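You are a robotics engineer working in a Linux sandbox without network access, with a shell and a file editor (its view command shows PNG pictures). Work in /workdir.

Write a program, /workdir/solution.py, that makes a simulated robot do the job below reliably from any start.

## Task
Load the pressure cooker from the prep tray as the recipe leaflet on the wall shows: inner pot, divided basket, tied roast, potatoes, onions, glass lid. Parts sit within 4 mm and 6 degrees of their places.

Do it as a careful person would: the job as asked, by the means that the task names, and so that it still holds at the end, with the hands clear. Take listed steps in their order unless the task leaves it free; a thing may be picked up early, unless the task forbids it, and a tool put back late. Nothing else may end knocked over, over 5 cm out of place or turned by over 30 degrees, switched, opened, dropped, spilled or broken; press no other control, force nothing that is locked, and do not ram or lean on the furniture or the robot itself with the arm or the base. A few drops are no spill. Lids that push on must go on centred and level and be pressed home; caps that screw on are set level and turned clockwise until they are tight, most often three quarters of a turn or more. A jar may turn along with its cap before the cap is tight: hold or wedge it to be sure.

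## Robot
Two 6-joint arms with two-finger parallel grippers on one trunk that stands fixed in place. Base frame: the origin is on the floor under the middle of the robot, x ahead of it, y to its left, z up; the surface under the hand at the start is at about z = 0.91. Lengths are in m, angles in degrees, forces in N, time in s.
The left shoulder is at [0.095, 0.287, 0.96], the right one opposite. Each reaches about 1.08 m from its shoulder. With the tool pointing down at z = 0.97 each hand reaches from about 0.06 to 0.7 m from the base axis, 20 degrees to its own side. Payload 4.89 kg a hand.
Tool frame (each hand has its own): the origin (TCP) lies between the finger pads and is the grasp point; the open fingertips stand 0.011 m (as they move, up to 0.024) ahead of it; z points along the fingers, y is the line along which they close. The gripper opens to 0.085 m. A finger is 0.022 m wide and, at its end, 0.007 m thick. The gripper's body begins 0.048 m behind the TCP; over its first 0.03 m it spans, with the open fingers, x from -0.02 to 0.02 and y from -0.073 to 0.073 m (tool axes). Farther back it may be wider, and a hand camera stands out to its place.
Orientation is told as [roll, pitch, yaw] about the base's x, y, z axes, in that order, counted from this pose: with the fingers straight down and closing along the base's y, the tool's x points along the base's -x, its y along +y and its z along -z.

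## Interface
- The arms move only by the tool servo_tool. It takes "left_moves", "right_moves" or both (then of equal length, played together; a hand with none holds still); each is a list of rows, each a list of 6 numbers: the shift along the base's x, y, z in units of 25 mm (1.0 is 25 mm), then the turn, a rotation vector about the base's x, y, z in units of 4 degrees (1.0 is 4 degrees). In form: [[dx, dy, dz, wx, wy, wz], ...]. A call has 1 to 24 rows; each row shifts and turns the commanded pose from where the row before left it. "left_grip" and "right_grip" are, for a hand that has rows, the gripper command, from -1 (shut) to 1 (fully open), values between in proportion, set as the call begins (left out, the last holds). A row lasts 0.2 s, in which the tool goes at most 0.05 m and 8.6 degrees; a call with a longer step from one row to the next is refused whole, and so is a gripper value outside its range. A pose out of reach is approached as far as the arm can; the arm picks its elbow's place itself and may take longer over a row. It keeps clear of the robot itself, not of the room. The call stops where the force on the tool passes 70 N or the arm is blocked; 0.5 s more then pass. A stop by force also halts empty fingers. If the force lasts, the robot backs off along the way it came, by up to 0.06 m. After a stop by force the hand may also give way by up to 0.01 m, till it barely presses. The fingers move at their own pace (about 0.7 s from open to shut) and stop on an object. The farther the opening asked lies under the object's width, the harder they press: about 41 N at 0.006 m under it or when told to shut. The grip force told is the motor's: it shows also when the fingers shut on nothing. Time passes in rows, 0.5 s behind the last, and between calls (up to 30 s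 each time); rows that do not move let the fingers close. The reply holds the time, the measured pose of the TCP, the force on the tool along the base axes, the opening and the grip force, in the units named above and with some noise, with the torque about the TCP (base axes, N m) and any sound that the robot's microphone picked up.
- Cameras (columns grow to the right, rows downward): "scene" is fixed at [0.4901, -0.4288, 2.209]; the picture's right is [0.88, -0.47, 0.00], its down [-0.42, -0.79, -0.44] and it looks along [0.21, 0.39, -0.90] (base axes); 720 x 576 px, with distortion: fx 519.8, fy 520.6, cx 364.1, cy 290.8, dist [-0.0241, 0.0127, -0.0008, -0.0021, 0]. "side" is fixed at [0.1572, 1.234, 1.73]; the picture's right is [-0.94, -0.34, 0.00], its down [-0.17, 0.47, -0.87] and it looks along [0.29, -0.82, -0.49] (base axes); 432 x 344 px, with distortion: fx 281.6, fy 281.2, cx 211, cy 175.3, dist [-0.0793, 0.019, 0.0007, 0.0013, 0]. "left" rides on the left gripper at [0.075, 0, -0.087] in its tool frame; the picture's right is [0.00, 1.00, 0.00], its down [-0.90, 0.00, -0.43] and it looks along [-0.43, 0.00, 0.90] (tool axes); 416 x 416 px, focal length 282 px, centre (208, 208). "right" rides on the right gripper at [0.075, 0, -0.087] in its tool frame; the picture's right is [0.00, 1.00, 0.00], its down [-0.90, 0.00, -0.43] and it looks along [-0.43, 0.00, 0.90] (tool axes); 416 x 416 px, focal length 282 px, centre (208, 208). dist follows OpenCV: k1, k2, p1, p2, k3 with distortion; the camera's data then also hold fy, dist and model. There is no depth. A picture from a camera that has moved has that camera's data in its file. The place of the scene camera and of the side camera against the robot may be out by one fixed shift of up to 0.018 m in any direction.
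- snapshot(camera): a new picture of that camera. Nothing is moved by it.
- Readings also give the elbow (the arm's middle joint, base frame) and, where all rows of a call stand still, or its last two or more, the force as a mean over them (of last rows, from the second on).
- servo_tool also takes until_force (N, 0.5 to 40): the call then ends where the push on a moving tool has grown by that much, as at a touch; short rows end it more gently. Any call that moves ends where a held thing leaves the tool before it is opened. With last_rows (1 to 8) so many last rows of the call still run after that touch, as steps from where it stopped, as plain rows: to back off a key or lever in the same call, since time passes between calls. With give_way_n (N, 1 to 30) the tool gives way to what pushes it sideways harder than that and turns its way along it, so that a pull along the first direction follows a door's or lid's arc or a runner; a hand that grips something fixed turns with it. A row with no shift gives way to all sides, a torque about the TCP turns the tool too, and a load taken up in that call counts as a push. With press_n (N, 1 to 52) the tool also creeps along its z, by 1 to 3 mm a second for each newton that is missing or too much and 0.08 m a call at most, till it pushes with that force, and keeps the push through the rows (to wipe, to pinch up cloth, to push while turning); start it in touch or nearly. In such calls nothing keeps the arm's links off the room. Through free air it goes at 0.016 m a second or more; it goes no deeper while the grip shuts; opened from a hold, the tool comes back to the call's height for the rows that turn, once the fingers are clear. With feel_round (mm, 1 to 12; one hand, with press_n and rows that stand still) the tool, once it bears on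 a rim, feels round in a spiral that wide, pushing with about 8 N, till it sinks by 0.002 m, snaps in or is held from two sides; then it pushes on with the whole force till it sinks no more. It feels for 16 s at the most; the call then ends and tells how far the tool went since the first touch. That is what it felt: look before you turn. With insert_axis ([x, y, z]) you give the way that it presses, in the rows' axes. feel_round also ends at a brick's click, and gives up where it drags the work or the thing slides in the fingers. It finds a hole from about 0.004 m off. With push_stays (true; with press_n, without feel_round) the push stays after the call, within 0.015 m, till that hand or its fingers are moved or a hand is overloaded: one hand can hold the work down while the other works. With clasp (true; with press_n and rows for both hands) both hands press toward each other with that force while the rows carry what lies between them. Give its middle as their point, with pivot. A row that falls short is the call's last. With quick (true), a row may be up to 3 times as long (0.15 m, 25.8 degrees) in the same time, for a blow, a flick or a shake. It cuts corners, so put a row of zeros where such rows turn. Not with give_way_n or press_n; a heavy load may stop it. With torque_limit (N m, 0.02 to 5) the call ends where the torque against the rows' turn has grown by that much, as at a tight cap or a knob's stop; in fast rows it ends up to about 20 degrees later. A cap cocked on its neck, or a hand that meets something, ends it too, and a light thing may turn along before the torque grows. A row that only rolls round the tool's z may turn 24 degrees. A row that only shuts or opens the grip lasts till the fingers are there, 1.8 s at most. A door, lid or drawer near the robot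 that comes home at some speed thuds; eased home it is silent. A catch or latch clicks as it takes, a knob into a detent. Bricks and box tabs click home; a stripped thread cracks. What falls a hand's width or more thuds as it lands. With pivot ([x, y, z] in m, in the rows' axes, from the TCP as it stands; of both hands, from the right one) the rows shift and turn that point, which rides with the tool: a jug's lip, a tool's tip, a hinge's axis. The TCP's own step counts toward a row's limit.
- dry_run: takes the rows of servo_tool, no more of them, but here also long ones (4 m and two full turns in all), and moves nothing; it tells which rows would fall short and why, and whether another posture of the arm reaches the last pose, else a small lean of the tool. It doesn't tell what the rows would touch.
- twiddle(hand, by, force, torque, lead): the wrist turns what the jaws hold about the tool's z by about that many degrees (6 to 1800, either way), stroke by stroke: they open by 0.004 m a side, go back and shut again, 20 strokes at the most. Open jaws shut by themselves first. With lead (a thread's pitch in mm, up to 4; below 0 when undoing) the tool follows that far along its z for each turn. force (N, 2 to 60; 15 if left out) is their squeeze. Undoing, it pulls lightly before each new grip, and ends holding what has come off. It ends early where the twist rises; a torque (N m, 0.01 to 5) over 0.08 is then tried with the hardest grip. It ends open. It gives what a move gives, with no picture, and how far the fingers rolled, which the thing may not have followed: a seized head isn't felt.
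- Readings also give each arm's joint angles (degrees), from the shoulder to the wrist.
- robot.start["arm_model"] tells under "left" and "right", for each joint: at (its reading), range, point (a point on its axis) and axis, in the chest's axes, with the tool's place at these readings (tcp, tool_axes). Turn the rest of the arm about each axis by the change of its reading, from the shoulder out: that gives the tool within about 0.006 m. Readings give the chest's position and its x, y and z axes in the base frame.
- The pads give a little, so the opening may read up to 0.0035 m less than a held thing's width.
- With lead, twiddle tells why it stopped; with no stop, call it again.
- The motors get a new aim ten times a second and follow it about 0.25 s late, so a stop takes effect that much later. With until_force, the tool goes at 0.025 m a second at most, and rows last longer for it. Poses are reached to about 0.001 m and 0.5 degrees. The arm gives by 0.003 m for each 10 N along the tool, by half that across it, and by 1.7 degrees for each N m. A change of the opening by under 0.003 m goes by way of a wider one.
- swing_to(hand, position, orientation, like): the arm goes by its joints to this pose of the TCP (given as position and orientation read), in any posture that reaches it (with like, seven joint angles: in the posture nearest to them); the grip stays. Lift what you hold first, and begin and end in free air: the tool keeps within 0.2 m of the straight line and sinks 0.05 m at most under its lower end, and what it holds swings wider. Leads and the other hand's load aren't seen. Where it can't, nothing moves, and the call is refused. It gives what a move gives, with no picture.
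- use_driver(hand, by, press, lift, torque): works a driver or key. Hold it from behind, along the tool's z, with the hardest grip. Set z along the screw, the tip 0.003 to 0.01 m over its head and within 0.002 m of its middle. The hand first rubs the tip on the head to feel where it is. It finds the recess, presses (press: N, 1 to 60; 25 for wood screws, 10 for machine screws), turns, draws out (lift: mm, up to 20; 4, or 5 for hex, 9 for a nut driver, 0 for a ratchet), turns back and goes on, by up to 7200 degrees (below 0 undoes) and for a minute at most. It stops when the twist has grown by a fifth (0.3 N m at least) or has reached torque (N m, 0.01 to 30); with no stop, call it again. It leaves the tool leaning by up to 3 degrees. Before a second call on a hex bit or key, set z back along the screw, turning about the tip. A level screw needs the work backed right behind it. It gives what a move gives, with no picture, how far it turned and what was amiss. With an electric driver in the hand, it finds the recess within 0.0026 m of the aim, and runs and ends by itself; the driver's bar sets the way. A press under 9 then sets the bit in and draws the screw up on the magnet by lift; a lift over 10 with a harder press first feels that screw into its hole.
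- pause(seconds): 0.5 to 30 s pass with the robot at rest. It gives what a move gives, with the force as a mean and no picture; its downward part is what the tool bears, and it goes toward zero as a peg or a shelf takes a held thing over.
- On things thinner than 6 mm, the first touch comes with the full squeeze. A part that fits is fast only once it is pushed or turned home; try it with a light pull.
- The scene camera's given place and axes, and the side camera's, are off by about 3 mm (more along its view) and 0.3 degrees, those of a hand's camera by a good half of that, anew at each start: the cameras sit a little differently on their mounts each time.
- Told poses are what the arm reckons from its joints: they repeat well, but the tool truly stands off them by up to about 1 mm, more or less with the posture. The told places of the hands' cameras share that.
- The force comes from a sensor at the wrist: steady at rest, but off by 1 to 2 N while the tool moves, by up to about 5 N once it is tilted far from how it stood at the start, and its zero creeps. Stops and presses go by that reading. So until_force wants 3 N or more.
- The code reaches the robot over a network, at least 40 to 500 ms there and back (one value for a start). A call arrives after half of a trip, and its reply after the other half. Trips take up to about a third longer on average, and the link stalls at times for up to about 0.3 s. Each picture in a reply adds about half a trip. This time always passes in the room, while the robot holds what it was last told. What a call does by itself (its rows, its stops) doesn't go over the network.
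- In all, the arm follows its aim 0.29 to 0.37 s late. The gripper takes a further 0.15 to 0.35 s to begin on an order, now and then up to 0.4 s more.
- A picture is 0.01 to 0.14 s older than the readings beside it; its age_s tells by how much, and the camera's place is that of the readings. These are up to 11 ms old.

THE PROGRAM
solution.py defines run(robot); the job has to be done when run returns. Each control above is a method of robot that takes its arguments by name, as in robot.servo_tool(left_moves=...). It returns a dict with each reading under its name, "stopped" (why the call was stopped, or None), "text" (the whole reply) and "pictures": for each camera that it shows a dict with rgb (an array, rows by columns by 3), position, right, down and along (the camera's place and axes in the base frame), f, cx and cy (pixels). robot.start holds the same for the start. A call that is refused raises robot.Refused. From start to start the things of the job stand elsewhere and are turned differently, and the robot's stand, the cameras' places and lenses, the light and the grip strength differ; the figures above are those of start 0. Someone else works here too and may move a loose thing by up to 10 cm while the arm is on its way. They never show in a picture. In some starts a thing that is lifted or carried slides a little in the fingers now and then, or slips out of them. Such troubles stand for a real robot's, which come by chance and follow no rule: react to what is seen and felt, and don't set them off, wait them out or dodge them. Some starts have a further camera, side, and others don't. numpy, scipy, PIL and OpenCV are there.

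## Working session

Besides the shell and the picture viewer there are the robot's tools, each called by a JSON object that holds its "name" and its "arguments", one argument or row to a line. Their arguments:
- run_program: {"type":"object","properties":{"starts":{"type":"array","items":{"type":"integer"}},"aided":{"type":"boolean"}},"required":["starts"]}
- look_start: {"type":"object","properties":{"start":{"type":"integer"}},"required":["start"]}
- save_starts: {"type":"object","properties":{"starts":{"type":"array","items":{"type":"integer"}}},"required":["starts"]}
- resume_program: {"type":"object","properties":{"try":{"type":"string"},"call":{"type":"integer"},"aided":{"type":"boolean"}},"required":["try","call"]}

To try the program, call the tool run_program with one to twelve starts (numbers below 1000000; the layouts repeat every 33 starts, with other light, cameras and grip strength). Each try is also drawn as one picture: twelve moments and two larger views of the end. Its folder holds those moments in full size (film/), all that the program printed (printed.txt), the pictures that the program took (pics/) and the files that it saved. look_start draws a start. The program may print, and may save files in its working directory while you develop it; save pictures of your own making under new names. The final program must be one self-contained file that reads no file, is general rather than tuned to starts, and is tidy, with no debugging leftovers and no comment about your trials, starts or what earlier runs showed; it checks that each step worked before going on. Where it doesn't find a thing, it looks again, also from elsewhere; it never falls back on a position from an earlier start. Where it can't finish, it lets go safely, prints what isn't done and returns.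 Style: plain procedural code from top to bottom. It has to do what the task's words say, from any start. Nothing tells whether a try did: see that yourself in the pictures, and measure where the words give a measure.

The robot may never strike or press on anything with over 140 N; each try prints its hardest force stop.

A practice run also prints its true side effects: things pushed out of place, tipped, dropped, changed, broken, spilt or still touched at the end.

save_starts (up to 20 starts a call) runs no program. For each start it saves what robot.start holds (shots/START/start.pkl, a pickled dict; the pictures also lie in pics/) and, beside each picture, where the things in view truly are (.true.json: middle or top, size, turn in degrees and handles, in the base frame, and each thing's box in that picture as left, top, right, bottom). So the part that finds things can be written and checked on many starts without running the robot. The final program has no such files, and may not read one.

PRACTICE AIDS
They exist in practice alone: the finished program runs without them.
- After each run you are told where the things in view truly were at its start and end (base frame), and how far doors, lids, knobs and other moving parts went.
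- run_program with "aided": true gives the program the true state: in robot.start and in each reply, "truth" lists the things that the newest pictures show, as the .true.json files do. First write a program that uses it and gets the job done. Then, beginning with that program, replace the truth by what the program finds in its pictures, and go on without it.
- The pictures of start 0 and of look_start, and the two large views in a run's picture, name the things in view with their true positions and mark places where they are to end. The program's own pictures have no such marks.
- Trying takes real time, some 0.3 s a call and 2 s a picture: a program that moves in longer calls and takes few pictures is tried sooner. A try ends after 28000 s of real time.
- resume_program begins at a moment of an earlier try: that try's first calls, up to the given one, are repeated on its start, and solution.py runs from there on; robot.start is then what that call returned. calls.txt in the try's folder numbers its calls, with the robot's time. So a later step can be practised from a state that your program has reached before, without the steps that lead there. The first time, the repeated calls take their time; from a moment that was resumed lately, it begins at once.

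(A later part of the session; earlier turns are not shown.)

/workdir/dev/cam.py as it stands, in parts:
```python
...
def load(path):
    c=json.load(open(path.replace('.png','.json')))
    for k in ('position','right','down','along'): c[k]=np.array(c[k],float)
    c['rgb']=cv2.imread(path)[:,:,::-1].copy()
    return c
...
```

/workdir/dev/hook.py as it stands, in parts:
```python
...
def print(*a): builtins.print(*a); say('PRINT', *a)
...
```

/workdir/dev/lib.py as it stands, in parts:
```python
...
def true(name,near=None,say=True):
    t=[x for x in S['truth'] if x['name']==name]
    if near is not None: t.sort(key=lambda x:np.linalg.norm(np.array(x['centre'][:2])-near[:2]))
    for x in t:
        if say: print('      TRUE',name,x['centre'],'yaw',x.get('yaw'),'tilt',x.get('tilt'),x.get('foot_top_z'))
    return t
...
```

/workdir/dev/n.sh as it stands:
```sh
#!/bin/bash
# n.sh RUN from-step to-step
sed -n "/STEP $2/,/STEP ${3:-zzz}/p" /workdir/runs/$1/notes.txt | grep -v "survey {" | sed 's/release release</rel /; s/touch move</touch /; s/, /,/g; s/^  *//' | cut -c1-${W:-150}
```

{"name": "run_program", "arguments": {
  "starts": [0,3,6,21,23,24,1,8],
  "aided": true
}}

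```text
start 0: the program ran to its end; ended at 811 s after 306 calls; force stops 0; side effects: none; picture: runs/025_start0/film.png
truly, at the start (base frame, m): inner pot middle [0.426, 0.654, 0.992], turned -82.0 degrees; roasting basket middle [0.394, 0.347, 0.979], turned 97.0 degrees; basket divider middle [0.404, 0.161, 0.955], turned -90.0 degrees; basket divider middle [0.404, 0.116, 0.955], turned -90.0 degrees; tied roast middle [0.403, 0.043, 0.942], turned 2.0 degrees; red potato middle [0.358, -0.041, 0.935], turned -90.0 degrees; white onion middle [0.448, -0.042, 0.936], turned -90.0 degrees; red potato middle [0.358, -0.109, 0.935], turned -40.0 degrees; white onion middle [0.434, -0.257, 0.932], turned -104.0 degrees; glass lid middle [0.704, 0.606, 0.935], turned -90.0 degrees; minus key middle [0.56, 0.359, 1.068], slid to -0.0 (shut 0.0, open 0.002); plus key middle [0.557, 0.272, 1.068], slid to -0.0 (shut 0.0, open 0.002); rice key middle [0.56, 0.351, 1.022], slid to -0.0 (shut 0.0, open 0.002); meat key middle [0.558, 0.316, 1.022], slid to -0.0 (shut 0.0, open 0.002); steam key middle [0.557, 0.28, 1.022], slid to -0.0 (shut 0.0, open 0.002); sear key middle [0.56, 0.351, 0.993], slid to -0.0 (shut 0.0, open 0.002)
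truly, at the end (base frame, m): inner pot middle [0.716, 0.308, 1.078], turned -91.0 degrees; roasting basket middle [0.718, 0.307, 1.065], turned 89.0 degrees; basket divider middle [0.72, 0.341, 1.055], turned -91.0 degrees; basket divider middle [0.718, 0.272, 1.055], turned -91.0 degrees; tied roast middle [0.716, 0.306, 1.042], turned -3.0 degrees; red potato middle [0.742, 0.239, 1.035], turned 138.0 degrees; white onion middle [0.685, 0.371, 1.036], turned 17.0 degrees; red potato middle [0.687, 0.245, 1.035], turned -155.0 degrees; white onion middle [0.74, 0.372, 1.036], turned -36.0 degrees; glass lid middle [0.716, 0.308, 1.179], turned -91.0 degrees
truly, parts that move: minus key slides from 0 (shut) to 2 (open) mm: -0 at the start, -0 to -0 on the way, -0 at the end; plus key slides from 0 (shut) to 2 (open) mm: -0 at the start, -0 to -0 on the way, -0 at the end; rice key slides from 0 (shut) to 2 (open) mm: -0 at the start, -0 to -0 on the way, -0 at the end; meat key slides from 0 (shut) to 2 (open) mm: -0 at the start, -0 to -0 on the way, -0 at the end; steam key slides from 0 (shut) to 2 (open) mm: -0 at the start, -0 to -0 on the way, -0 at the end; sear key slides from 0 (shut) to 2 (open) mm: -0 at the start, -0 to -0 on the way, -0 at the end; box near outer flap turns from 0 (shut) to 150 (open) degrees: 6.4 at the start, 6.4 to 6.4 on the way, 6.4 at the end; box front inner flap turns from 0 (shut) to 150 (open) degrees: -0 at the start, -0 to -0 on the way, -0 at the end
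roast: 5 mm and 0 degrees off
The cooker is loaded.

start 3: the program ran to its end; ended at 1062 s after 451 calls; force stops 0; side effects: none; picture: runs/025_start3/film.png
truly, at the start (base frame, m): inner pot middle [0.48, 0.415, 0.992], turned -82.0 degrees; roasting basket middle [0.418, 0.085, 0.979], turned 24.0 degrees; basket divider middle [0.45, -0.063, 0.955], turned -90.0 degrees; basket divider middle [0.45, -0.108, 0.955], turned -90.0 degrees; tied roast middle [0.45, -0.181, 0.942], turned 2.0 degrees; red potato middle [0.405, -0.266, 0.935], turned -90.0 degrees; white onion middle [0.495, -0.265, 0.936], turned -90.0 degrees; red potato middle [0.524, -0.476, 0.931], turned -32.0 degrees; white onion middle [0.496, -0.333, 0.936], turned -20.0 degrees; glass lid middle [0.754, 0.356, 0.935], turned -90.0 degrees; minus key middle [0.61, 0.109, 1.068], slid to -0.0 (shut 0.0, open 0.002); plus key middle [0.607, 0.022, 1.068], slid to -0.0 (shut 0.0, open 0.002); rice key middle [0.61, 0.101, 1.022], slid to -0.0 (shut 0.0, open 0.002); meat key middle [0.608, 0.066, 1.022], slid to -0.0 (shut 0.0, open 0.002); steam key middle [0.607, 0.03, 1.022], slid to -0.0 (shut 0.0, open 0.002); sear key middle [0.61, 0.101, 0.993], slid to -0.0 (shut 0.0, open 0.002)
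truly, at the end (base frame, m): inner pot middle [0.763, 0.058, 1.078], turned -91.0 degrees; roasting basket middle [0.768, 0.057, 1.065], turned 89.0 degrees; basket divider middle [0.769, 0.092, 1.055], turned -91.0 degrees; basket divider middle [0.768, 0.022, 1.055], turned -91.0 degrees; tied roast middle [0.768, 0.057, 1.042], turned -2.0 degrees; red potato middle [0.79, -0.01, 1.035], turned -162.0 degrees; white onion middle [0.743, 0.121, 1.036], turned 20.0 degrees; red potato middle [0.732, -0.005, 1.035], turned -143.0 degrees; white onion middle [0.795, 0.119, 1.036], turned -28.0 degrees; glass lid middle [0.763, 0.058, 1.179], turned -92.0 degrees; box front inner flap middle [0.788, 0.688, 1.255], turned to -0.0 degrees (shut 0.0, open 150.0); box near outer flap middle [0.84, 0.555, 1.27], turned to 6.4 degrees (shut 0.0, open 150.0)
truly, parts that move: minus key slides from 0 (shut) to 2 (open) mm: -0 at the start, -0 to -0 on the way, -0 at the end; plus key slides from 0 (shut) to 2 (open) mm: -0 at the start, -0 to -0 on the way, -0 at the end; rice key slides from 0 (shut) to 2 (open) mm: -0 at the start, -0 to -0 on the way, -0 at the end; meat key slides from 0 (shut) to 2 (open) mm: -0 at the start, -0 to -0 on the way, -0 at the end; steam key slides from 0 (shut) to 2 (open) mm: -0 at the start, -0 to -0 on the way, -0 at the end; sear key slides from 0 (shut) to 2 (open) mm: -0 at the start, -0 to -0 on the way, -0 at the end; box front inner flap turns from 0 (shut) to 150 (open) degrees: -0 at the start, -0 to -0 on the way, -0 at the end; box near outer flap turns from 0 (shut) to 150 (open) degrees: 6.4 at the start, 6.4 to 6.4 on the way, 6.4 at the end
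right divider: the divider misses its guides
right divider: not seen in its place
The cooker is loaded.

start 6: the program ran to its end; ended at 745 s after 334 calls; force stops 0; side effects: none; picture: runs/025_start6/film.png
truly, at the start (base frame, m): inner pot middle [0.589, 0.668, 0.992], turned -88.0 degrees; roasting basket middle [0.554, 0.394, 0.977], turned -5.0 degrees; basket divider middle [0.556, 0.144, 0.955], turned -91.0 degrees; basket divider middle [0.555, 0.099, 0.955], turned -91.0 degrees; tied roast middle [0.554, 0.026, 0.942], turned 1.0 degrees; red potato middle [0.508, -0.057, 0.935], turned -91.0 degrees; white onion middle [0.598, -0.058, 0.936], turned -91.0 degrees; red potato middle [0.601, -0.276, 0.931], turned -3.0 degrees; white onion middle [0.598, -0.126, 0.936], turned -21.0 degrees; glass lid middle [0.854, 0.606, 0.935], turned -90.0 degrees; minus key middle [0.71, 0.359, 1.068], slid to -0.0 (shut 0.0, open 0.002); plus key middle [0.707, 0.272, 1.068], slid to -0.0 (shut 0.0, open 0.002); meat key middle [0.708, 0.316, 1.022], slid to -0.0 (shut 0.0, open 0.002); rice key middle [0.71, 0.351, 1.022], slid to -0.0 (shut 0.0, open 0.002); steam key middle [0.707, 0.28, 1.022], slid to -0.0 (shut 0.0, open 0.002); slow key middle [0.708, 0.316, 0.993], slid to -0.0 (shut 0.0, open 0.002)
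truly, at the end (base frame, m): inner pot middle [0.864, 0.311, 1.078], turned -92.0 degrees; roasting basket middle [0.865, 0.311, 1.065], turned -92.0 degrees; basket divider middle [0.866, 0.345, 1.055], turned -92.0 degrees; basket divider middle [0.866, 0.276, 1.055], turned -92.0 degrees; tied roast middle [0.863, 0.31, 1.042], turned -4.0 degrees; red potato middle [0.885, 0.245, 1.035], turned -166.0 degrees; white onion middle [0.894, 0.373, 1.036], turned -83.0 degrees; red potato middle [0.836, 0.247, 1.035], turned -119.0 degrees; white onion middle [0.838, 0.377, 1.036], turned 87.0 degrees; glass lid middle [0.864, 0.311, 1.179], turned -91.0 degrees; minus key middle [0.71, 0.359, 1.068], slid to -0.0 (shut 0.0, open 0.002)
truly, parts that move: minus key slides from 0 (shut) to 2 (open) mm: -0 at the start, -0 to -0 on the way, -0 at the end; plus key slides from 0 (shut) to 2 (open) mm: -0 at the start, -0 to -0 on the way, -0 at the end; meat key slides from 0 (shut) to 2 (open) mm: -0 at the start, -0 to -0 on the way, -0 at the end; rice key slides from 0 (shut) to 2 (open) mm: -0 at the start, -0 to -0 on the way, -0 at the end; steam key slides from 0 (shut) to 2 (open) mm: -0 at the start, -0 to -0 on the way, -0 at the end; slow key slides from 0 (shut) to 2 (open) mm: -0 at the start, -0 to -0 on the way, -0 at the end; pot sensor slides from 0 (shut) to 4 (open) mm: -0 at the start, -0 to 4 on the way, 4 at the end; box near outer flap turns from 0 (shut) to 150 (open) degrees: 6.4 at the start, 6.4 to 6.4 on the way, 6.4 at the end
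The cooker is loaded.

start 21: the program ran to its end; ended at 859 s after 361 calls; force stops 0; side effects: none; picture: runs/025_start21/film.png
truly, at the start (base frame, m): inner pot middle [0.53, 0.465, 0.992], turned -82.0 degrees; roasting basket middle [0.482, 0.218, 0.977], turned -91.0 degrees; basket divider middle [0.515, -0.045, 0.955], turned -90.0 degrees; basket divider middle [0.515, -0.09, 0.955], turned -90.0 degrees; tied roast middle [0.515, -0.163, 0.942], turned 2.0 degrees; red potato middle [0.47, -0.247, 0.935], turned -90.0 degrees; white onion middle [0.56, -0.247, 0.936], turned -90.0 degrees; red potato middle [0.469, -0.426, 0.931], turned -68.0 degrees; white onion middle [0.56, -0.315, 0.936], turned -20.0 degrees; glass lid middle [0.804, 0.406, 0.935], turned -90.0 degrees; minus key middle [0.66, 0.159, 1.068], slid to -0.0 (shut 0.0, open 0.002); plus key middle [0.657, 0.072, 1.068], slid to -0.0 (shut 0.0, open 0.002); prep tray middle [0.515, -0.075, 0.921], turned -90.0 degrees; meat key middle [0.658, 0.116, 1.022], slid to -0.0 (shut 0.0, open 0.002); rice key middle [0.66, 0.151, 1.022], slid to -0.0 (shut 0.0, open 0.002); steam key middle [0.657, 0.08, 1.022], slid to -0.0 (shut 0.0, open 0.002)
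truly, at the end (base frame, m): inner pot middle [0.813, 0.11, 1.078], turned -92.0 degrees; roasting basket middle [0.812, 0.11, 1.065], turned -92.0 degrees; basket divider middle [0.811, 0.075, 1.055], turned -92.0 degrees; basket divider middle [0.815, 0.145, 1.055], turned -92.0 degrees; tied roast middle [0.81, 0.114, 1.042], turned -2.0 degrees; red potato middle [0.835, 0.046, 1.035], turned -162.0 degrees; white onion middle [0.847, 0.17, 1.036], turned 38.0 degrees; red potato middle [0.771, 0.051, 1.035], turned 174.0 degrees; white onion middle [0.786, 0.177, 1.036], turned 87.0 degrees; glass lid middle [0.813, 0.11, 1.179], turned -92.0 degrees
truly, parts that move: minus key slides from 0 (shut) to 2 (open) mm: -0 at the start, -0 to -0 on the way, -0 at the end; plus key slides from 0 (shut) to 2 (open) mm: -0 at the start, -0 to -0 on the way, -0 at the end; meat key slides from 0 (shut) to 2 (open) mm: -0 at the start, -0 to -0 on the way, -0 at the end; rice key slides from 0 (shut) to 2 (open) mm: -0 at the start, -0 to -0 on the way, -0 at the end; steam key slides from 0 (shut) to 2 (open) mm: -0 at the start, -0 to -0 on the way, -0 at the end; slow key slides from 0 (shut) to 2 (open) mm: -0 at the start, -0 to -0 on the way, -0 at the end; box front inner flap turns from 0 (shut) to 150 (open) degrees: -0 at the start, -0 to -0 on the way, -0 at the end; box near outer flap turns from 0 (shut) to 150 (open) degrees: 6.4 at the start, 6.4 to 6.4 on the way, 6.4 at the end
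The cooker is loaded.

start 23: the program ran to its end; ended at 799 s after 343 calls; force stops 0; side effects: none; picture: runs/025_start23/film.png
truly, at the start (base frame, m): inner pot middle [0.559, 0.71, 0.992], turned 180.0 degrees; roasting basket middle [0.557, 0.366, 0.979], turned -92.0 degrees; basket divider middle [0.552, 0.226, 0.955], turned -92.0 degrees; basket divider middle [0.551, 0.181, 0.955], turned -92.0 degrees; tied roast middle [0.54, 0.106, 0.942], turned 171.0 degrees; red potato middle [0.501, 0.026, 0.935], turned -92.0 degrees; white onion middle [0.591, 0.023, 0.936], turned -92.0 degrees; red potato middle [0.555, -0.135, 0.931], turned 94.0 degrees; white onion middle [0.625, -0.153, 0.932], turned 176.0 degrees; glass lid middle [0.854, 0.656, 0.935], turned -90.0 degrees; plus key middle [0.707, 0.322, 1.068], slid to -0.0 (shut 0.0, open 0.002); minus key middle [0.71, 0.409, 1.068], slid to -0.0 (shut 0.0, open 0.002); steam key middle [0.707, 0.33, 1.022], slid to -0.0 (shut 0.0, open 0.002); prep tray middle [0.551, 0.196, 0.921], turned -92.0 degrees; meat key middle [0.708, 0.366, 1.022], slid to -0.0 (shut 0.0, open 0.002); rice key middle [0.71, 0.401, 1.022], slid to -0.0 (shut 0.0, open 0.002)
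truly, at the end (base frame, m): inner pot middle [0.866, 0.359, 1.078], turned 179.0 degrees; roasting basket middle [0.868, 0.359, 1.065], turned -91.0 degrees; basket divider middle [0.869, 0.394, 1.055], turned -91.0 degrees; basket divider middle [0.867, 0.324, 1.055], turned -91.0 degrees; tied roast middle [0.865, 0.359, 1.042], turned 178.0 degrees; red potato middle [0.89, 0.294, 1.035], turned -163.0 degrees; white onion middle [0.894, 0.424, 1.036], turned -4.0 degrees; red potato middle [0.839, 0.293, 1.035], turned 22.0 degrees; white onion middle [0.846, 0.425, 1.036], turned -54.0 degrees; glass lid middle [0.866, 0.359, 1.179], turned -92.0 degrees; minus key middle [0.71, 0.409, 1.068], slid to -0.0 (shut 0.0, open 0.002); plus key middle [0.707, 0.322, 1.068], slid to -0.0 (shut 0.0, open 0.002)
truly, parts that move: plus key slides from 0 (shut) to 2 (open) mm: -0 at the start, -0 to -0 on the way, -0 at the end; minus key slides from 0 (shut) to 2 (open) mm: -0 at the start, -0 to -0 on the way, -0 at the end; steam key slides from 0 (shut) to 2 (open) mm: -0 at the start, -0 to -0 on the way, -0 at the end; meat key slides from 0 (shut) to 2 (open) mm: -0 at the start, -0 to -0 on the way, -0 at the end; rice key slides from 0 (shut) to 2 (open) mm: -0 at the start, -0 to -0 on the way, -0 at the end; pot sensor slides from 0 (shut) to 4 (open) mm: -0 at the start, -0 to 4 on the way, 4 at the end; slow key slides from 0 (shut) to 2 (open) mm: -0 at the start, -0 to -0 on the way, -0 at the end; warm key slides from 0 (shut) to 2 (open) mm: -0 at the start, -0 to -0 on the way, -0 at the end
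The cooker is loaded.

start 24: the program ran to its end; ended at 1027 s after 410 calls; force stops 0; side effects: none; picture: runs/025_start24/film.png
truly, at the start (base frame, m): inner pot middle [0.428, 0.459, 0.992], turned -175.0 degrees; roasting basket middle [0.46, 0.143, 0.977], turned -80.0 degrees; basket divider middle [0.465, -0.095, 0.955], turned -90.0 degrees; basket divider middle [0.465, -0.14, 0.955], turned -90.0 degrees; tied roast middle [0.465, -0.213, 0.942], turned 2.0 degrees; red potato middle [0.42, -0.297, 0.935], turned -90.0 degrees; white onion middle [0.522, -0.51, 0.932], turned 121.0 degrees; red potato middle [0.427, -0.519, 0.931], turned -171.0 degrees; white onion middle [0.532, -0.317, 0.936], turned 142.0 degrees; glass lid middle [0.754, 0.356, 0.935], turned -90.0 degrees; plus key middle [0.607, 0.022, 1.068], slid to -0.0 (shut 0.0, open 0.002); minus key middle [0.61, 0.109, 1.068], slid to -0.0 (shut 0.0, open 0.002); steam key middle [0.607, 0.03, 1.022], slid to -0.0 (shut 0.0, open 0.002); meat key middle [0.608, 0.066, 1.022], slid to -0.0 (shut 0.0, open 0.002); rice key middle [0.61, 0.101, 1.022], slid to -0.0 (shut 0.0, open 0.002); warm key middle [0.607, 0.03, 0.993], slid to -0.0 (shut 0.0, open 0.002)
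truly, at the end (base frame, m): inner pot middle [0.762, 0.058, 1.078], turned 179.0 degrees; roasting basket middle [0.764, 0.058, 1.065], turned -92.0 degrees; basket divider middle [0.767, 0.093, 1.055], turned -92.0 degrees; basket divider middle [0.765, 0.022, 1.055], turned -92.0 degrees; tied roast middle [0.762, 0.057, 1.042], turned -3.0 degrees; red potato middle [0.784, -0.009, 1.035], turned -162.0 degrees; white onion middle [0.794, 0.119, 1.036], turned -171.0 degrees; red potato middle [0.734, -0.006, 1.035], turned 87.0 degrees; white onion middle [0.738, 0.121, 1.036], turned -171.0 degrees; glass lid middle [0.762, 0.058, 1.179], turned -92.0 degrees; box front inner flap middle [0.788, 0.688, 1.255], turned to -0.0 degrees (shut 0.0, open 150.0); box near outer flap middle [0.84, 0.555, 1.27], turned to 6.4 degrees (shut 0.0, open 150.0)
truly, parts that move: plus key slides from 0 (shut) to 2 (open) mm: -0 at the start, -0 to -0 on the way, -0 at the end; minus key slides from 0 (shut) to 2 (open) mm: -0 at the start, -0 to -0 on the way, -0 at the end; steam key slides from 0 (shut) to 2 (open) mm: -0 at the start, -0 to -0 on the way, -0 at the end; meat key slides from 0 (shut) to 2 (open) mm: -0 at the start, -0 to -0 on the way, -0 at the end; rice key slides from 0 (shut) to 2 (open) mm: -0 at the start, -0 to -0 on the way, -0 at the end; warm key slides from 0 (shut) to 2 (open) mm: -0 at the start, -0 to -0 on the way, -0 at the end; box front inner flap turns from 0 (shut) to 150 (open) degrees: -0 at the start, -0 to -0 on the way, -0 at the end; box near outer flap turns from 0 (shut) to 150 (open) degrees: 6.4 at the start, 6.4 to 6.4 on the way, 6.4 at the end
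inner pot: the inner pot is not in the fingers
The cooker is loaded.

start 1: the program ran to its end; ended at 757 s after 296 calls; force stops 0; side effects: none; picture: runs/025_start1/film.png
truly, at the start (base frame, m): inner pot middle [0.428, 0.713, 0.992], turned -81.0 degrees; roasting basket middle [0.416, 0.45, 0.977], turned 93.0 degrees; basket divider middle [0.408, 0.224, 0.955], turned -89.0 degrees; basket divider middle [0.409, 0.179, 0.955], turned -89.0 degrees; tied roast middle [0.409, 0.106, 0.942], turned 3.0 degrees; red potato middle [0.365, 0.021, 0.935], turned -89.0 degrees; white onion middle [0.455, 0.022, 0.936], turned -89.0 degrees; red potato middle [0.459, -0.052, 0.935], turned -92.0 degrees; white onion middle [0.455, -0.279, 0.932], turned -137.0 degrees; glass lid middle [0.705, 0.656, 0.935], turned -90.0 degrees; plus key middle [0.557, 0.321, 1.068], slid to -0.0 (shut 0.0, open 0.002); prep tray middle [0.409, 0.194, 0.921], turned -89.0 degrees; minus key middle [0.56, 0.409, 1.068], slid to -0.0 (shut 0.0, open 0.002); rice paddle middle [0.568, -0.063, 0.915], turned -87.0 degrees; steam key middle [0.557, 0.329, 1.022], slid to -0.0 (shut 0.0, open 0.002); meat key middle [0.558, 0.365, 1.022], slid to -0.0 (shut 0.0, open 0.002)
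truly, at the end (base frame, m): inner pot middle [0.715, 0.358, 1.078], turned -91.0 degrees; roasting basket middle [0.717, 0.359, 1.065], turned 90.0 degrees; basket divider middle [0.718, 0.394, 1.055], turned -90.0 degrees; basket divider middle [0.718, 0.325, 1.055], turned -90.0 degrees; tied roast middle [0.715, 0.36, 1.042], turned -1.0 degrees; red potato middle [0.738, 0.292, 1.035], turned -159.0 degrees; white onion middle [0.689, 0.423, 1.036], turned 21.0 degrees; red potato middle [0.69, 0.296, 1.035], turned -156.0 degrees; white onion middle [0.739, 0.426, 1.036], turned -65.0 degrees; glass lid middle [0.715, 0.358, 1.179], turned -91.0 degrees
truly, parts that move: plus key slides from 0 (shut) to 2 (open) mm: -0 at the start, -0 to -0 on the way, -0 at the end; minus key slides from 0 (shut) to 2 (open) mm: -0 at the start, -0 to -0 on the way, -0 at the end; steam key slides from 0 (shut) to 2 (open) mm: -0 at the start, -0 to -0 on the way, -0 at the end; meat key slides from 0 (shut) to 2 (open) mm: -0 at the start, -0 to -0 on the way, -0 at the end; rice key slides from 0 (shut) to 2 (open) mm: -0 at the start, -0 to -0 on the way, -0 at the end; warm key slides from 0 (shut) to 2 (open) mm: -0 at the start, -0 to -0 on the way, -0 at the end; box near outer flap turns from 0 (shut) to 150 (open) degrees: 6.4 at the start, 6.4 to 6.4 on the way, 6.4 at the end; box front inner flap turns from 0 (shut) to 150 (open) degrees: -0 at the start, -0 to -0 on the way, -0 at the end
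The cooker is loaded.

start 8: the program ran to its end; ended at 795 s after 364 calls; force stops 0; side effects: none; picture: runs/025_start8/film.png
truly, at the start (base frame, m): inner pot middle [0.528, 0.451, 0.992], turned -83.0 degrees; roasting basket middle [0.508, 0.097, 0.979], turned -90.0 degrees; basket divider middle [0.509, -0.043, 0.955], turned -90.0 degrees; basket divider middle [0.509, -0.088, 0.955], turned -90.0 degrees; tied roast middle [0.509, -0.161, 0.942], turned 2.0 degrees; red potato middle [0.465, -0.246, 0.935], turned -90.0 degrees; white onion middle [0.555, -0.245, 0.936], turned -90.0 degrees; red potato middle [0.472, -0.45, 0.931], turned -170.0 degrees; white onion middle [0.585, -0.46, 0.932], turned -1.0 degrees; glass lid middle [0.804, 0.406, 0.935], turned -90.0 degrees; plus key middle [0.657, 0.072, 1.068], slid to -0.0 (shut 0.0, open 0.002); minus key middle [0.66, 0.159, 1.068], slid to -0.0 (shut 0.0, open 0.002); meat key middle [0.658, 0.116, 1.022], slid to -0.0 (shut 0.0, open 0.002); steam key middle [0.657, 0.08, 1.022], slid to -0.0 (shut 0.0, open 0.002); rice key middle [0.66, 0.151, 1.022], slid to -0.0 (shut 0.0, open 0.002); slow key middle [0.658, 0.116, 0.993], slid to -0.0 (shut 0.0, open 0.002)
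truly, at the end (base frame, m): inner pot middle [0.815, 0.109, 1.078], turned -94.0 degrees; roasting basket middle [0.816, 0.11, 1.065], turned -94.0 degrees; basket divider middle [0.82, 0.145, 1.055], turned -94.0 degrees; basket divider middle [0.813, 0.075, 1.055], turned -94.0 degrees; tied roast middle [0.815, 0.11, 1.042], turned -7.0 degrees; red potato middle [0.84, 0.045, 1.035], turned -164.0 degrees; white onion middle [0.85, 0.171, 1.036], turned -24.0 degrees; red potato middle [0.788, 0.044, 1.035], turned 81.0 degrees; white onion middle [0.794, 0.178, 1.036], turned 121.0 degrees; glass lid middle [0.815, 0.109, 1.179], turned -94.0 degrees
truly, parts that move: plus key slides from 0 (shut) to 2 (open) mm: -0 at the start, -0 to -0 on the way, -0 at the end; minus key slides from 0 (shut) to 2 (open) mm: -0 at the start, -0 to -0 on the way, -0 at the end; meat key slides from 0 (shut) to 2 (open) mm: -0 at the start, -0 to -0 on the way, -0 at the end; steam key slides from 0 (shut) to 2 (open) mm: -0 at the start, -0 to -0 on the way, -0 at the end; rice key slides from 0 (shut) to 2 (open) mm: -0 at the start, -0 to -0 on the way, -0 at the end; slow key slides from 0 (shut) to 2 (open) mm: -0 at the start, -0 to -0 on the way, -0 at the end; box front inner flap turns from 0 (shut) to 150 (open) degrees: -0 at the start, -0 to -0 on the way, -0 at the end; box near outer flap turns from 0 (shut) to 150 (open) degrees: 6.4 at the start, 6.4 to 6.4 on the way, 6.4 at the end
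The cooker is loaded.
```

```bash
cd /workdir && python3 dev/res.py 025 && cp dev/sol.py dev/sol_025.py && W=170 dev/n.sh 025_start3 'basket' 'roast'
```

```text
0 pot(1,-2)f1 bask(3,-3)! div(4,-4)! div(4,-3)! roast(1,-4)! p(4,-6)! p(-1,-2) o(-7,-4)! o(-2,-1) lid(1,-2) | slides 3 stirs 1 
1 pot(0,-2)f1 bask(2,-1)y2 div(2,-1)y2 div(4,0)y2! roast(0,0) p(0,-3) p(2,-1) o(-3,-2) o(-3,3)! lid(0,-2) | slides 2 stirs 1 
3 pot(-2,-2)f1 bask(3,-3)! div(3,-3)! div(4,-3)! roast(3,-3)! p(2,-5)! p(-6,-2)! o(1,-4) o(3,-4)! lid(-2,-2) | slides 6 stirs 1 
6 pot(-1,1)f0 bask(0,1) div(0,0) div(2,1) roast(-2,0)y-2 p(-3,0) p(-2,0) o(2,0) o(-4,2)! lid(-1,1) | slides 3 stirs 0 
8 pot(0,-1)f-2 bask(1,0)y-2 div(4,0)y-2 div(-1,0)y-2 roast(0,0)y-5 p(2,0) p(0,-3) o(8,-2)! o(2,3) lid(0,-1)y-2 | slides 2 stirs 0 
21 pot(-2,0)f0 bask(-3,0) div(-3,0) div(-1,0) roast(-5,4)! p(-3,1) p(-17,4)! o(5,-3)! o(-6,2)! lid(-2,0) | slides 2 stirs 1 
23 pot(1,-1)f1 bask(3,-1) div(3,-1) div(3,-1) roast(0,-1) p(2,-1) p(1,-4)! o(2,1) o(4,0) lid(1,-1) | slides 5 stirs 1 
24 pot(-3,-2)f1 bask(-1,-2) div(1,-2) div(1,-3) roast(-3,-3)! p(-4,-4)! p(-4,-3)! o(2,-4)! o(-4,-4)! lid(-3,-2) | slides 4 stirs 1 
#74 STEP basket t182
#77 close left basket score 1.02 err [-2.0,-1.1,-1.0] yaw -0.1 TRUE [-347.0,25.0,979.0] y24 t0
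#80 grasp<put_basket basket score 0.95 last 0.93 err [-1.4,-0.9,-1.0] yaw 0.0 TRUE [-347.0,25.0,979.0] y24 t0
#83 shut t200 p[-385.2,105.8,1055.1] o[0.0,0.0,23.8] F[0.5,0.5,1.0] w0.0080 g29 
#91 rel put_basket t228 p[-82.9,1.4,1149.7] o[3.2,-0.1,88.2] F[-0.4,0.1,0.3] w0.0080 g28 
#99 see_basket<basket_placed basket score 0.96 err [-0.7,-0.4,0.0] yaw -0.3 TRUE [3.0,0.0,1065.0] y88 t0
#106 rel slide<basket_placed t258 p[78.3,-4.0,1139.6] o[0.0,-15.7,-1.9] F[0.7,0.0,1.8] w0.0380 g29 
#114 see_basket<basket_placed basket score 0.87 err [-0.3,-1.6,0.0] yaw -0.9 TRUE [1.0,-1.0,1065.0] y88 t0
#121 rel slide<basket_placed t285 p[78.7,-3.0,1139.5] o[0.0,-15.9,-2.1] F[0.9,-1.5,1.4] w0.0380 g29 
#129 see_basket<basket_placed basket score 0.85 err [-0.4,-0.6,0.0] yaw 0.3 TRUE [0.0,1.0,1065.0] y88 t0
#136 rel slide<basket_placed t312 p[79.6,-3.9,1139.8] o[0.0,-16.3,-2.0] F[1.2,-0.3,0.5] w0.0380 g29 
#144 see_basket<basket_placed basket score 0.93 err [-0.3,-0.7,0.0] yaw -0.7 TRUE [2.0,-1.0,1065.0] y88 t0
#144 STEP left divider t326
#147 close left divider score 1.43 err [-1.5,-1.2,0.0] yaw 0.6 TRUE [-315.0,-123.0,955.0] y-90 t0
#150 grasp<put_divider divider score 1.43 last 1.43 err [-1.2,-1.3,0.0] yaw 0.5 TRUE [-315.0,-123.0,955.0] y-90 t0
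#153 shut t342 p[-316.6,-124.4,1002.2] o[0.0,0.1,0.5] F[0.0,-0.3,1.3] w0.0080 g29 
#159 rel put_divider t364 p[2.7,34.6,1102.2] o[0.0,0.1,-2.7] F[0.3,-0.2,1.1] w0.0080 g28 
#167 see_basket<divider_placed basket score 0.90 err [-0.7,-1.7,0.0] yaw -0.1 TRUE [2.0,0.0,1065.0] y87 t0
#167 divider_placed divider score 1.30 err [-0.2,-0.5,0.0] yaw -0.1 TRUE [4.0,34.0,1055.0] y-93 t0
#167 STEP right divider t378
#170 close left divider score 1.45 err [-1.4,-1.3,0.0] yaw 0.0 TRUE [-315.0,-168.0,955.0] y-90 t0
#173 grasp<put_divider divider score 1.43 last 1.41 err [-1.4,-1.3,0.0] yaw 0.0 TRUE [-315.0,-168.0,955.0] y-90 t0
#176 shut t395 p[-317.7,-168.7,1003.1] o[0.0,-5.0,0.3] F[0.9,-0.9,0.9] w0.0080 g29 
#181 touch lower<put_divider t413 p[-2.2,-36.2,1150.6] o[-0.6,-6.3,-3.4] F[0.2,0.0,-0.3] w0.0080 g29 
#182 touch lower<put_divider t415 p[-1.8,-37.1,1140.8] o[-0.3,-6.2,-3.4] F[0.3,-0.5,0.3] w0.0080 g29 
#183 touch lower<put_divider t416 p[-2.2,-36.7,1133.4] o[-0.2,-5.1,-2.9] F[-0.6,-0.4,0.0] w0.0080 g28 
#184 touch lower<put_divider t418 p[-2.5,-36.2,1131.7] o[-0.3,-5.2,-3.0] F[0.5,-0.6,-0.4] w0.0080 g29 
PRINT right divider: the divider misses its guides
#188 touch lower<let_go t435 p[-316.9,-169.7,1019.4] o[0.3,-5.0,0.1] F[0.5,-0.5,-0.2] w0.0080 g29 
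#189 touch lower<let_go t436 p[-316.3,-169.5,1017.9] o[0.3,-5.0,0.1] F[0.2,-0.6,-0.1] w0.0080 g30 
#190 touch lower<let_go t437 p[-316.5,-169.4,1017.1] o[0.2,-4.8,0.1] F[0.4,-1.0,0.1] w0.0080 g29 
#190 rel let_go t437 p[-316.5,-169.4,1017.1] o[0.2,-4.8,0.1] F[0.4,-1.0,0.1] w0.0080 g29 
#199 see_basket<divider_placed basket score 1.07 err [0.3,-1.0,0.0] yaw -0.1 TRUE [7.0,-2.0,1065.0] y88 t0
#199 divider_placed divider score 0.04 err [-4.3,-69.9,0.0] yaw 0.9 TRUE [9.0,33.0,1055.0] y-93 t0
PRINT right divider: not seen in its place
#202 close left divider score 1.28 err [-1.2,0.6,-13.0] yaw 1.2 TRUE [-308.0,-167.0,968.0] y-91 t10
#205 grasp<put_divider divider score 1.12 last 0.97 err [-1.2,0.8,-13.0] yaw 1.3 TRUE [-308.0,-167.0,968.0] y-91 t10
#208 shut t474 p[-310.1,-167.3,1003.3] o[-0.3,-6.1,0.2] F[0.2,-1.5,0.9] w0.0080 g29 
#213 touch lower<put_divider t493 p[3.1,-37.1,1121.8] o[0.0,-6.4,-2.1] F[-1.5,-0.2,0.8] w0.0080 g28 
#215 rel put_divider t497 p[5.2,-37.8,1102.6] o[0.1,-5.6,-2.0] F[-0.9,-0.4,3.7] w0.0080 g29 
#223 see_basket<divider_placed basket score 1.07 err [-0.1,-0.7,0.0] yaw -0.1 TRUE [9.0,-3.0,1065.0] y88 t0
#223 divider_placed divider score 1.31 err [-0.4,-0.5,0.0] yaw -0.1 TRUE [9.0,-38.0,1055.0] y-92 t0
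#223 STEP roast t511
```

View /workdir/runs/025_start21/film.png

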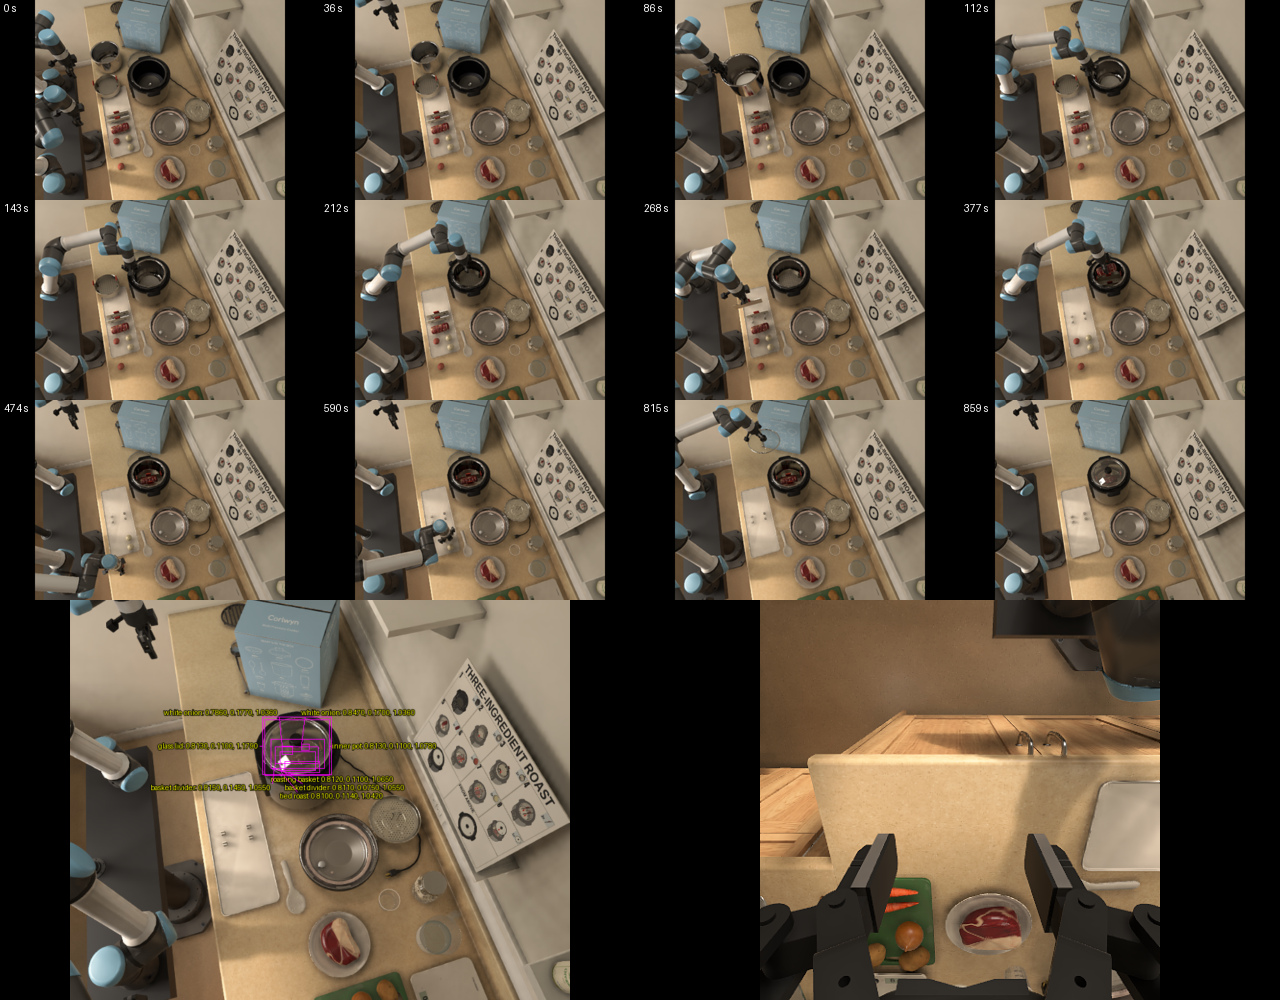

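```bash
cd /workdir && ls runs/025_start21 runs/025_start21/film shots/0 shots/0/pics start0 start0/pics | head -80; python3 - <<'E'
import json,glob
f=sorted(glob.glob('shots/0/pics/*scene*.true.json'))[0]
d=json.load(open(f))
print(type(d), d.keys() if isinstance(d,dict) else '')
for x in (d['things'] if isinstance(d,dict) else d):
    if any(k in x['name'] for k in ('potato','onion','roast','place','mark','pot','lid','divider')): print(x)
E
```

```text
runs/025_start21:
calls.txt
film
film.png
log.pkl
notes.txt
pics
printed.txt
solution.py

runs/025_start21/film:
00_0s.png
01_36s.png
02_86s.png
03_112s.png
04_143s.png
05_212s.png
06_268s.png
07_377s.png
08_474s.png
09_590s.png
10_815s.png
11_859s.png

shots/0:
pics
start.pkl

shots/0/pics:
000_left.json
000_left.png
000_left.true.json
000_right.json
000_right.png
000_right.true.json
000_scene.json
000_scene.png
000_scene.true.json
000_side.json
000_side.png
000_side.true.json

start0:
pics

start0/pics:
000_left.json
000_left.png
000_right.json
000_right.png
000_scene.json
000_scene.png
000_side.json
000_side.png
<class 'dict'> dict_keys(['time_s', 'things'])
{'name': 'inner pot', 'centre': [0.426, 0.654, 0.992], 'size': [0.242, 0.242, 0.165], 'yaw': -82.0, 'tilt': 0, 'foot_top_z': [0.91, 1.075], 'box': [108, 141, 207, 237]}
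{'name': 'roasting basket', 'centre': [0.394, 0.347, 0.979], 'size': [0.196, 0.196, 0.13], 'yaw': 97.0, 'tilt': 0, 'foot_top_z': [0.914, 1.044], 'box': [147, 248, 232, 324]}
{'name': 'basket divider', 'centre': [0.404, 0.161, 0.955], 'size': [0.008, 0.169, 0.082], 'yaw': -90.0, 'tilt': 0, 'foot_top_z': [0.914, 0.996], 'box': [189, 324, 254, 361]}
{'name': 'basket divider', 'centre': [0.404, 0.116, 0.955], 'size': [0.008, 0.169, 0.082], 'yaw': -90.0, 'tilt': 0, 'foot_top_z': [0.914, 0.996], 'box': [195, 338, 261, 375]}
{'name': 'tied roast', 'centre': [0.403, 0.043, 0.942], 'size': [0.135, 0.059, 0.056], 'yaw': 2.0, 'tilt': 0, 'foot_top_z': [0.914, 0.97], 'box': [212, 361, 266, 402]}
{'name': 'red potato', 'centre': [0.358, -0.041, 0.935], 'size': [0.046, 0.046, 0.042], 'yaw': -90.0, 'tilt': 0, 'foot_top_z': [0.914, 0.956], 'box': [227, 411, 246, 430]}
{'name': 'white onion', 'centre': [0.448, -0.042, 0.936], 'size': [0.046, 0.046, 0.045], 'yaw': -90.0, 'tilt': 0, 'foot_top_z': [0.914, 0.959], 'box': [261, 394, 280, 412]}
{'name': 'red potato', 'centre': [0.358, -0.109, 0.935], 'size': [0.046, 0.046, 0.042], 'yaw': -40.0, 'tilt': 0, 'foot_top_z': [0.914, 0.956], 'box': [238, 435, 256, 448]}
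{'name': 'white onion', 'centre': [0.434, -0.257, 0.932], 'size': [0.046, 0.046, 0.045], 'yaw': -104.0, 'tilt': 0, 'foot_top_z': [0.91, 0.955], 'box': [294, 476, 312, 497]}
{'name': 'glass lid', 'centre': [0.704, 0.606, 0.935], 'size': [0.244, 0.244, 0.049], 'yaw': -90.0, 'tilt': 0, 'foot_top_z': [0.91, 0.959], 'handles': [[0.704, 0.606, 0.954]], 'box': [222, 153, 287, 210]}
```

```bash
cd /workdir && cat > dev/trk.py <<'E'
# track true pot / basket offsets over a run: python3 dev/trk.py 025 [starts]
import sys,glob,pickle,numpy as np
from scipy.spatial.transform import Rotation as R
for d in sorted(glob.glob('/workdir/runs/%s_*'%sys.argv[1]),key=lambda d:int(d.split('start')[-1])):
    if len(sys.argv)>2 and d.split('start')[-1] not in sys.argv[2:]: continue
    L=pickle.load(open(d+'/log.pkl','rb')); c0=None; out=[]; prev=None
    for e in L:
        T={x['name']:x for x in e['truth']}
        if 'pressure cooker' in T and c0 is None: c0=np.array(T['pressure cooker']['centre'])
        tag=[t for t in e['tag'].split('<') if 'placed' in t]
        if not tag: continue
        s=''
        for n,k in (('pressure cooker','c'),('inner pot','P'),('roasting basket','B')):
            if n in T:
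                p=(np.array(T[n]['centre'])-c0)[:2]*1000
                if np.linalg.norm(p)<50 and (k!='c' or np.linalg.norm(p)>0.5): s+='%s%d,%d'%(k,*np.round(p))
        out.append(tag[-1][:3]+':'+(s if s!=prev else '='));prev=s
    print(d.split('start')[-1],' '.join(out))
E
python3 dev/trk.py 025
cat > dev/veg.py <<'E'
# veg and roast errors relative to the basket: python3 dev/veg.py 025
import sys,glob,pickle,numpy as np
from scipy.spatial.transform import Rotation as R
for d in sorted(glob.glob('/workdir/runs/%s_*'%sys.argv[1]),key=lambda d:int(d.split('start')[-1])):
    L=pickle.load(open(d+'/log.pkl','rb')); out=[]
    for e in L:
        if 'vegetable_placed' not in e['tag']: continue
        b=[x for x in e['truth'] if x['name']=='roasting basket'][0]; psi=(b['yaw'])%180-90
        s=''
        side=np.sign(e['pic']['position'][1]-b['centre'][1])
        for x in sorted(e['truth'],key=lambda x:-x['centre'][0]):
            if x['name'][:3] in('red','whi'):
                p=R.from_euler('z',-psi,degrees=True).apply(np.array(x['centre'])-b['centre'])*1000
                if np.hypot(*p[:2])<110 and np.sign(p[1])==side: s+='%s(%.0f,%.0f)t%d '%(x['name'][0],p[0]-25*np.sign(p[0]),abs(p[1])-64,x['tilt'])
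        out.append(s)
    print(d.split('start')[-1],'| '.join(out))
E
python3 dev/veg.py 025; cat dev/clear.py | head -70
```

```text
0 pot:P-4,-1 pot:P1,0 bas:P-2,0B2,-2 bas:P-2,0B0,-1 div:P-2,0B0,-2 div:= roa:= veg:= veg:= veg:= veg:= pot:= pot:P1,-1B3,-3 lid:P1,-2B3,-3
1 pot:P0,-1 bas:P-1,-1B3,-3 bas:P-1,-1B1,0 div:= div:= roa:= veg:= veg:= veg:= veg:= pot:= pot:P1,-1B3,0 lid:P0,-2B2,-1
3 pot:P1,-2 pot:P0,-1 pot:P1,0 bas:P1,0B3,0 bas:P1,0B1,-1 bas:P1,0B0,1 bas:P1,0B2,-1 div:P1,0B2,0 div:P4,-1B7,-2 div:P5,-2B9,-3 roa:= veg:= veg:= veg:= veg:= pot:= pot:P1,0B6,-1 lid:P-2,-2B3,-3
6 pot:P6,-2 pot:P0,2 pot:P0,0 bas:P-1,0B2,1 bas:P-1,0B0,0 div:= div:= roa:= veg:= veg:= veg:= veg:= pot:= lid:P-1,1B0,1
8 pot:P4,-2 pot:P0,-1 bas:P0,-1B2,1 bas:P0,-1B1,0 div:= div:= roa:= veg:= veg:= veg:= veg:= pot:= lid:=
21 pot:P2,-2 pot:P0,1 bas:P0,1B3,1 bas:P0,1B-1,1 div:= div:= roa:= veg:= veg:= veg:= veg:= pot:= lid:P-2,0B-3,0
23 pot:P-3,0 pot:P0,-1 bas:P-3,0B2,0 bas:P-3,0B-1,0 div:= div:= roa:= veg:= veg:P-3,0B-1,-1 veg:= veg:= pot:= pot:P1,-1B2,-1 pot:P1,0B3,-1 pot:P2,0B4,-1 lid:P1,-1B3,-1
24 pot:P6,-1 pot:P0,-1 pot:= bas:P-2,-1B2,-3 bas:P-2,-1B0,-1 div:= div:= roa:= veg:= veg:= veg:= veg:= pot:= pot:P-1,0B1,-1 lid:P-3,-2B-1,-2
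0 r(-1,2)t0 | r(-1,2)t0 r(-5,-2)t0 | w(-4,2)t0 | w(-4,2)t0 w(-9,-0)t0 
1 r(-4,3)t0 | r(-4,3)t0 r(-2,-1)t0 | w(-3,2)t0 | w(-3,2)t0 w(-3,-0)t0 
3 r(-2,2)t0 | r(-2,2)t0 r(-10,-1)t0 | w(2,-2)t0 | w(2,-2)t0 w(-1,-1)t0 
6 r(-3,0)t0 | r(-3,0)t0 r(-2,-0)t0 | w(2,-0)t0 | w(2,-0)t0 w(-4,2)t0 
8 r(3,-1)t0 | r(3,-1)t0 r(2,4)t0 | w(5,-1)t0 | w(5,-1)t0 w(-2,2)t0 
21 r(-1,-0)t0 | r(-1,-0)t0 r(-15,-4)t151 | w(8,-3)t0 | w(8,-3)t0 w(-3,2)t0 
23 r(-2,0)t0 | r(-2,0)t0 r(-4,2)t7 | w(-0,2)t0 | w(-0,2)t0 w(3,2)t0 
24 r(-3,2)t0 | r(-3,2)t0 r(-4,2)t0 | w(2,-2)t0 | w(2,-2)t0 w(-4,-2)t0 
import numpy as np
from scipy.spatial.transform import Rotation as Rot
rpy=lambda r,p,y:Rot.from_euler('xyz',[r,p,y],degrees=True)
def box(x,y,z,s=0.004):
    g=[np.linspace(a,b,max(2,int(abs(b-a)/s)+1)) for a,b in (x,y,z)]
    P=np.stack(np.meshgrid(*g,indexing='ij'),-1); m=np.ones(P.shape[:3],bool); m[1:-1,1:-1,1:-1]=0
    return P[m]
def link(a,b,hx,r):
    out=[]
    for t in np.linspace(0,1,12):
        c=np.array(a)*(1-t)+np.array(b)*t
        for x in (-hx,0,hx):
            for q in np.arange(0,6.28,0.785): out.append([x,c[0]+r*np.cos(q),c[1]+r*np.sin(q)])
    return np.array(out)
def tip(w): return 0.024-0.0572*(1-np.cos(np.arcsin((w/2-0.005)/0.0572)))
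def gripper(w):
    a=w/2; t=-tip(w)
    F=np.vstack([box((-.011,.011),(a,a+.007),(t,t+.038)),box((-.011,.011),(a,a+.0135),(t+.007,t+.04)),
       link((a+.008,t+.047),(a+.025,t+.051),0.014,0.006),link((a+.025,t+.051),(0.057+0.24*a,0.0615+0.55*a),0.007,0.006),link((a+.0075,t+.047),(0.0127,0.08),0.0185,0.005),link((0.057+0.24*a,0.0615+0.55*a),(0.03,0.085),0.009,0.006)])
    th=np.arange(0,6.28,0.2); base=np.vstack([np.c_[0.0375*np.cos(th),0.0375*np.sin(th),np.full(len(th),z)] for z in (0.1,0.115,0.13,0.15,0.17)])
    cam=rpy(0,-25.5,0).apply(box((-.0125,.0125),(-.0175,.0175),(-.0125,.0125),0.008))+[-0.081,0,0.098]
    return np.vstack([F,F*[1,-1,1],box((-.015,.015),(-.03,.03),(.048,.1),0.01),base,cam,box((.028,.055),(-.018,.018),(.082,.12),0.008)])
def dbox(P,c,h):
    d=np.abs(P-c)-h; return np.linalg.norm(np.maximum(d,0),axis=-1)+np.minimum(d.max(-1),0)
def scene(P,others=(),roast=True,div=True):
    A=np.abs(P); A[...,2]=P[...,2]; r=np.hypot(P[...,0],P[...,1]); Q=np.stack([r,P[...,2]],-1)
    D={'wall':dbox(Q,np.array([0.096,1.0]),np.array([0.002,0.069])),'pot':dbox(Q,np.array([0.138,1.0]),np.array([0.03,0.161])),
       'grip':dbox(A,np.array([0.0905,0,1.09]),np.array([0.004,0.019,0.04])),'guide':dbox(A,np.array([0.085,0.035,1.0]),np.array([0.007,0.007,0.063]))}
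    if div: D.update(plate=dbox(A,np.array([0,0.035,1.0]),np.array([0.0845,0.0015,0.07])),tab=dbox(A,np.array([0,0.035,1.082]),np.array([0.02,0.004,0.014])))
    if roast: D['roast']=dbox(P,np.array([0,0,1.042]),np.array([0.0495,0.0115,0.01]))-0.018
    for i,o in enumerate(others): D['veg%d'%i]=np.linalg.norm(P-o,axis=-1)-0.023
    return {k:v.min() for k,v in D.items()}
if __name__=='__main__':
    G=np.vstack([gripper(0.045),gripper(0.052)])
    for name,others in (('first',[]),('second',[np.array([-0.026,0.063,1.036])])):
        res=[]
        for yaw in range(20,161,10):
            for pit in (-12,-8,-4,0,4):
                for roll in (-20,-10,-5,0,5,10):
                    R=rpy(roll,pit,yaw); W=R.apply(G+[0,0,0.016])+[0.026,0.063,1.036]
                    best=None
                    for h in np.arange(0.06,-0.001,-0.003):
                        d=scene(W+[0,0,h],others)
                        if min(d.values())<0.002: break
                        best=h
                    if best is not None: res.append((round(best,3),yaw,pit,roll,min(d,key=d.get)))
        res.sort(); print(name,res[:22])
```

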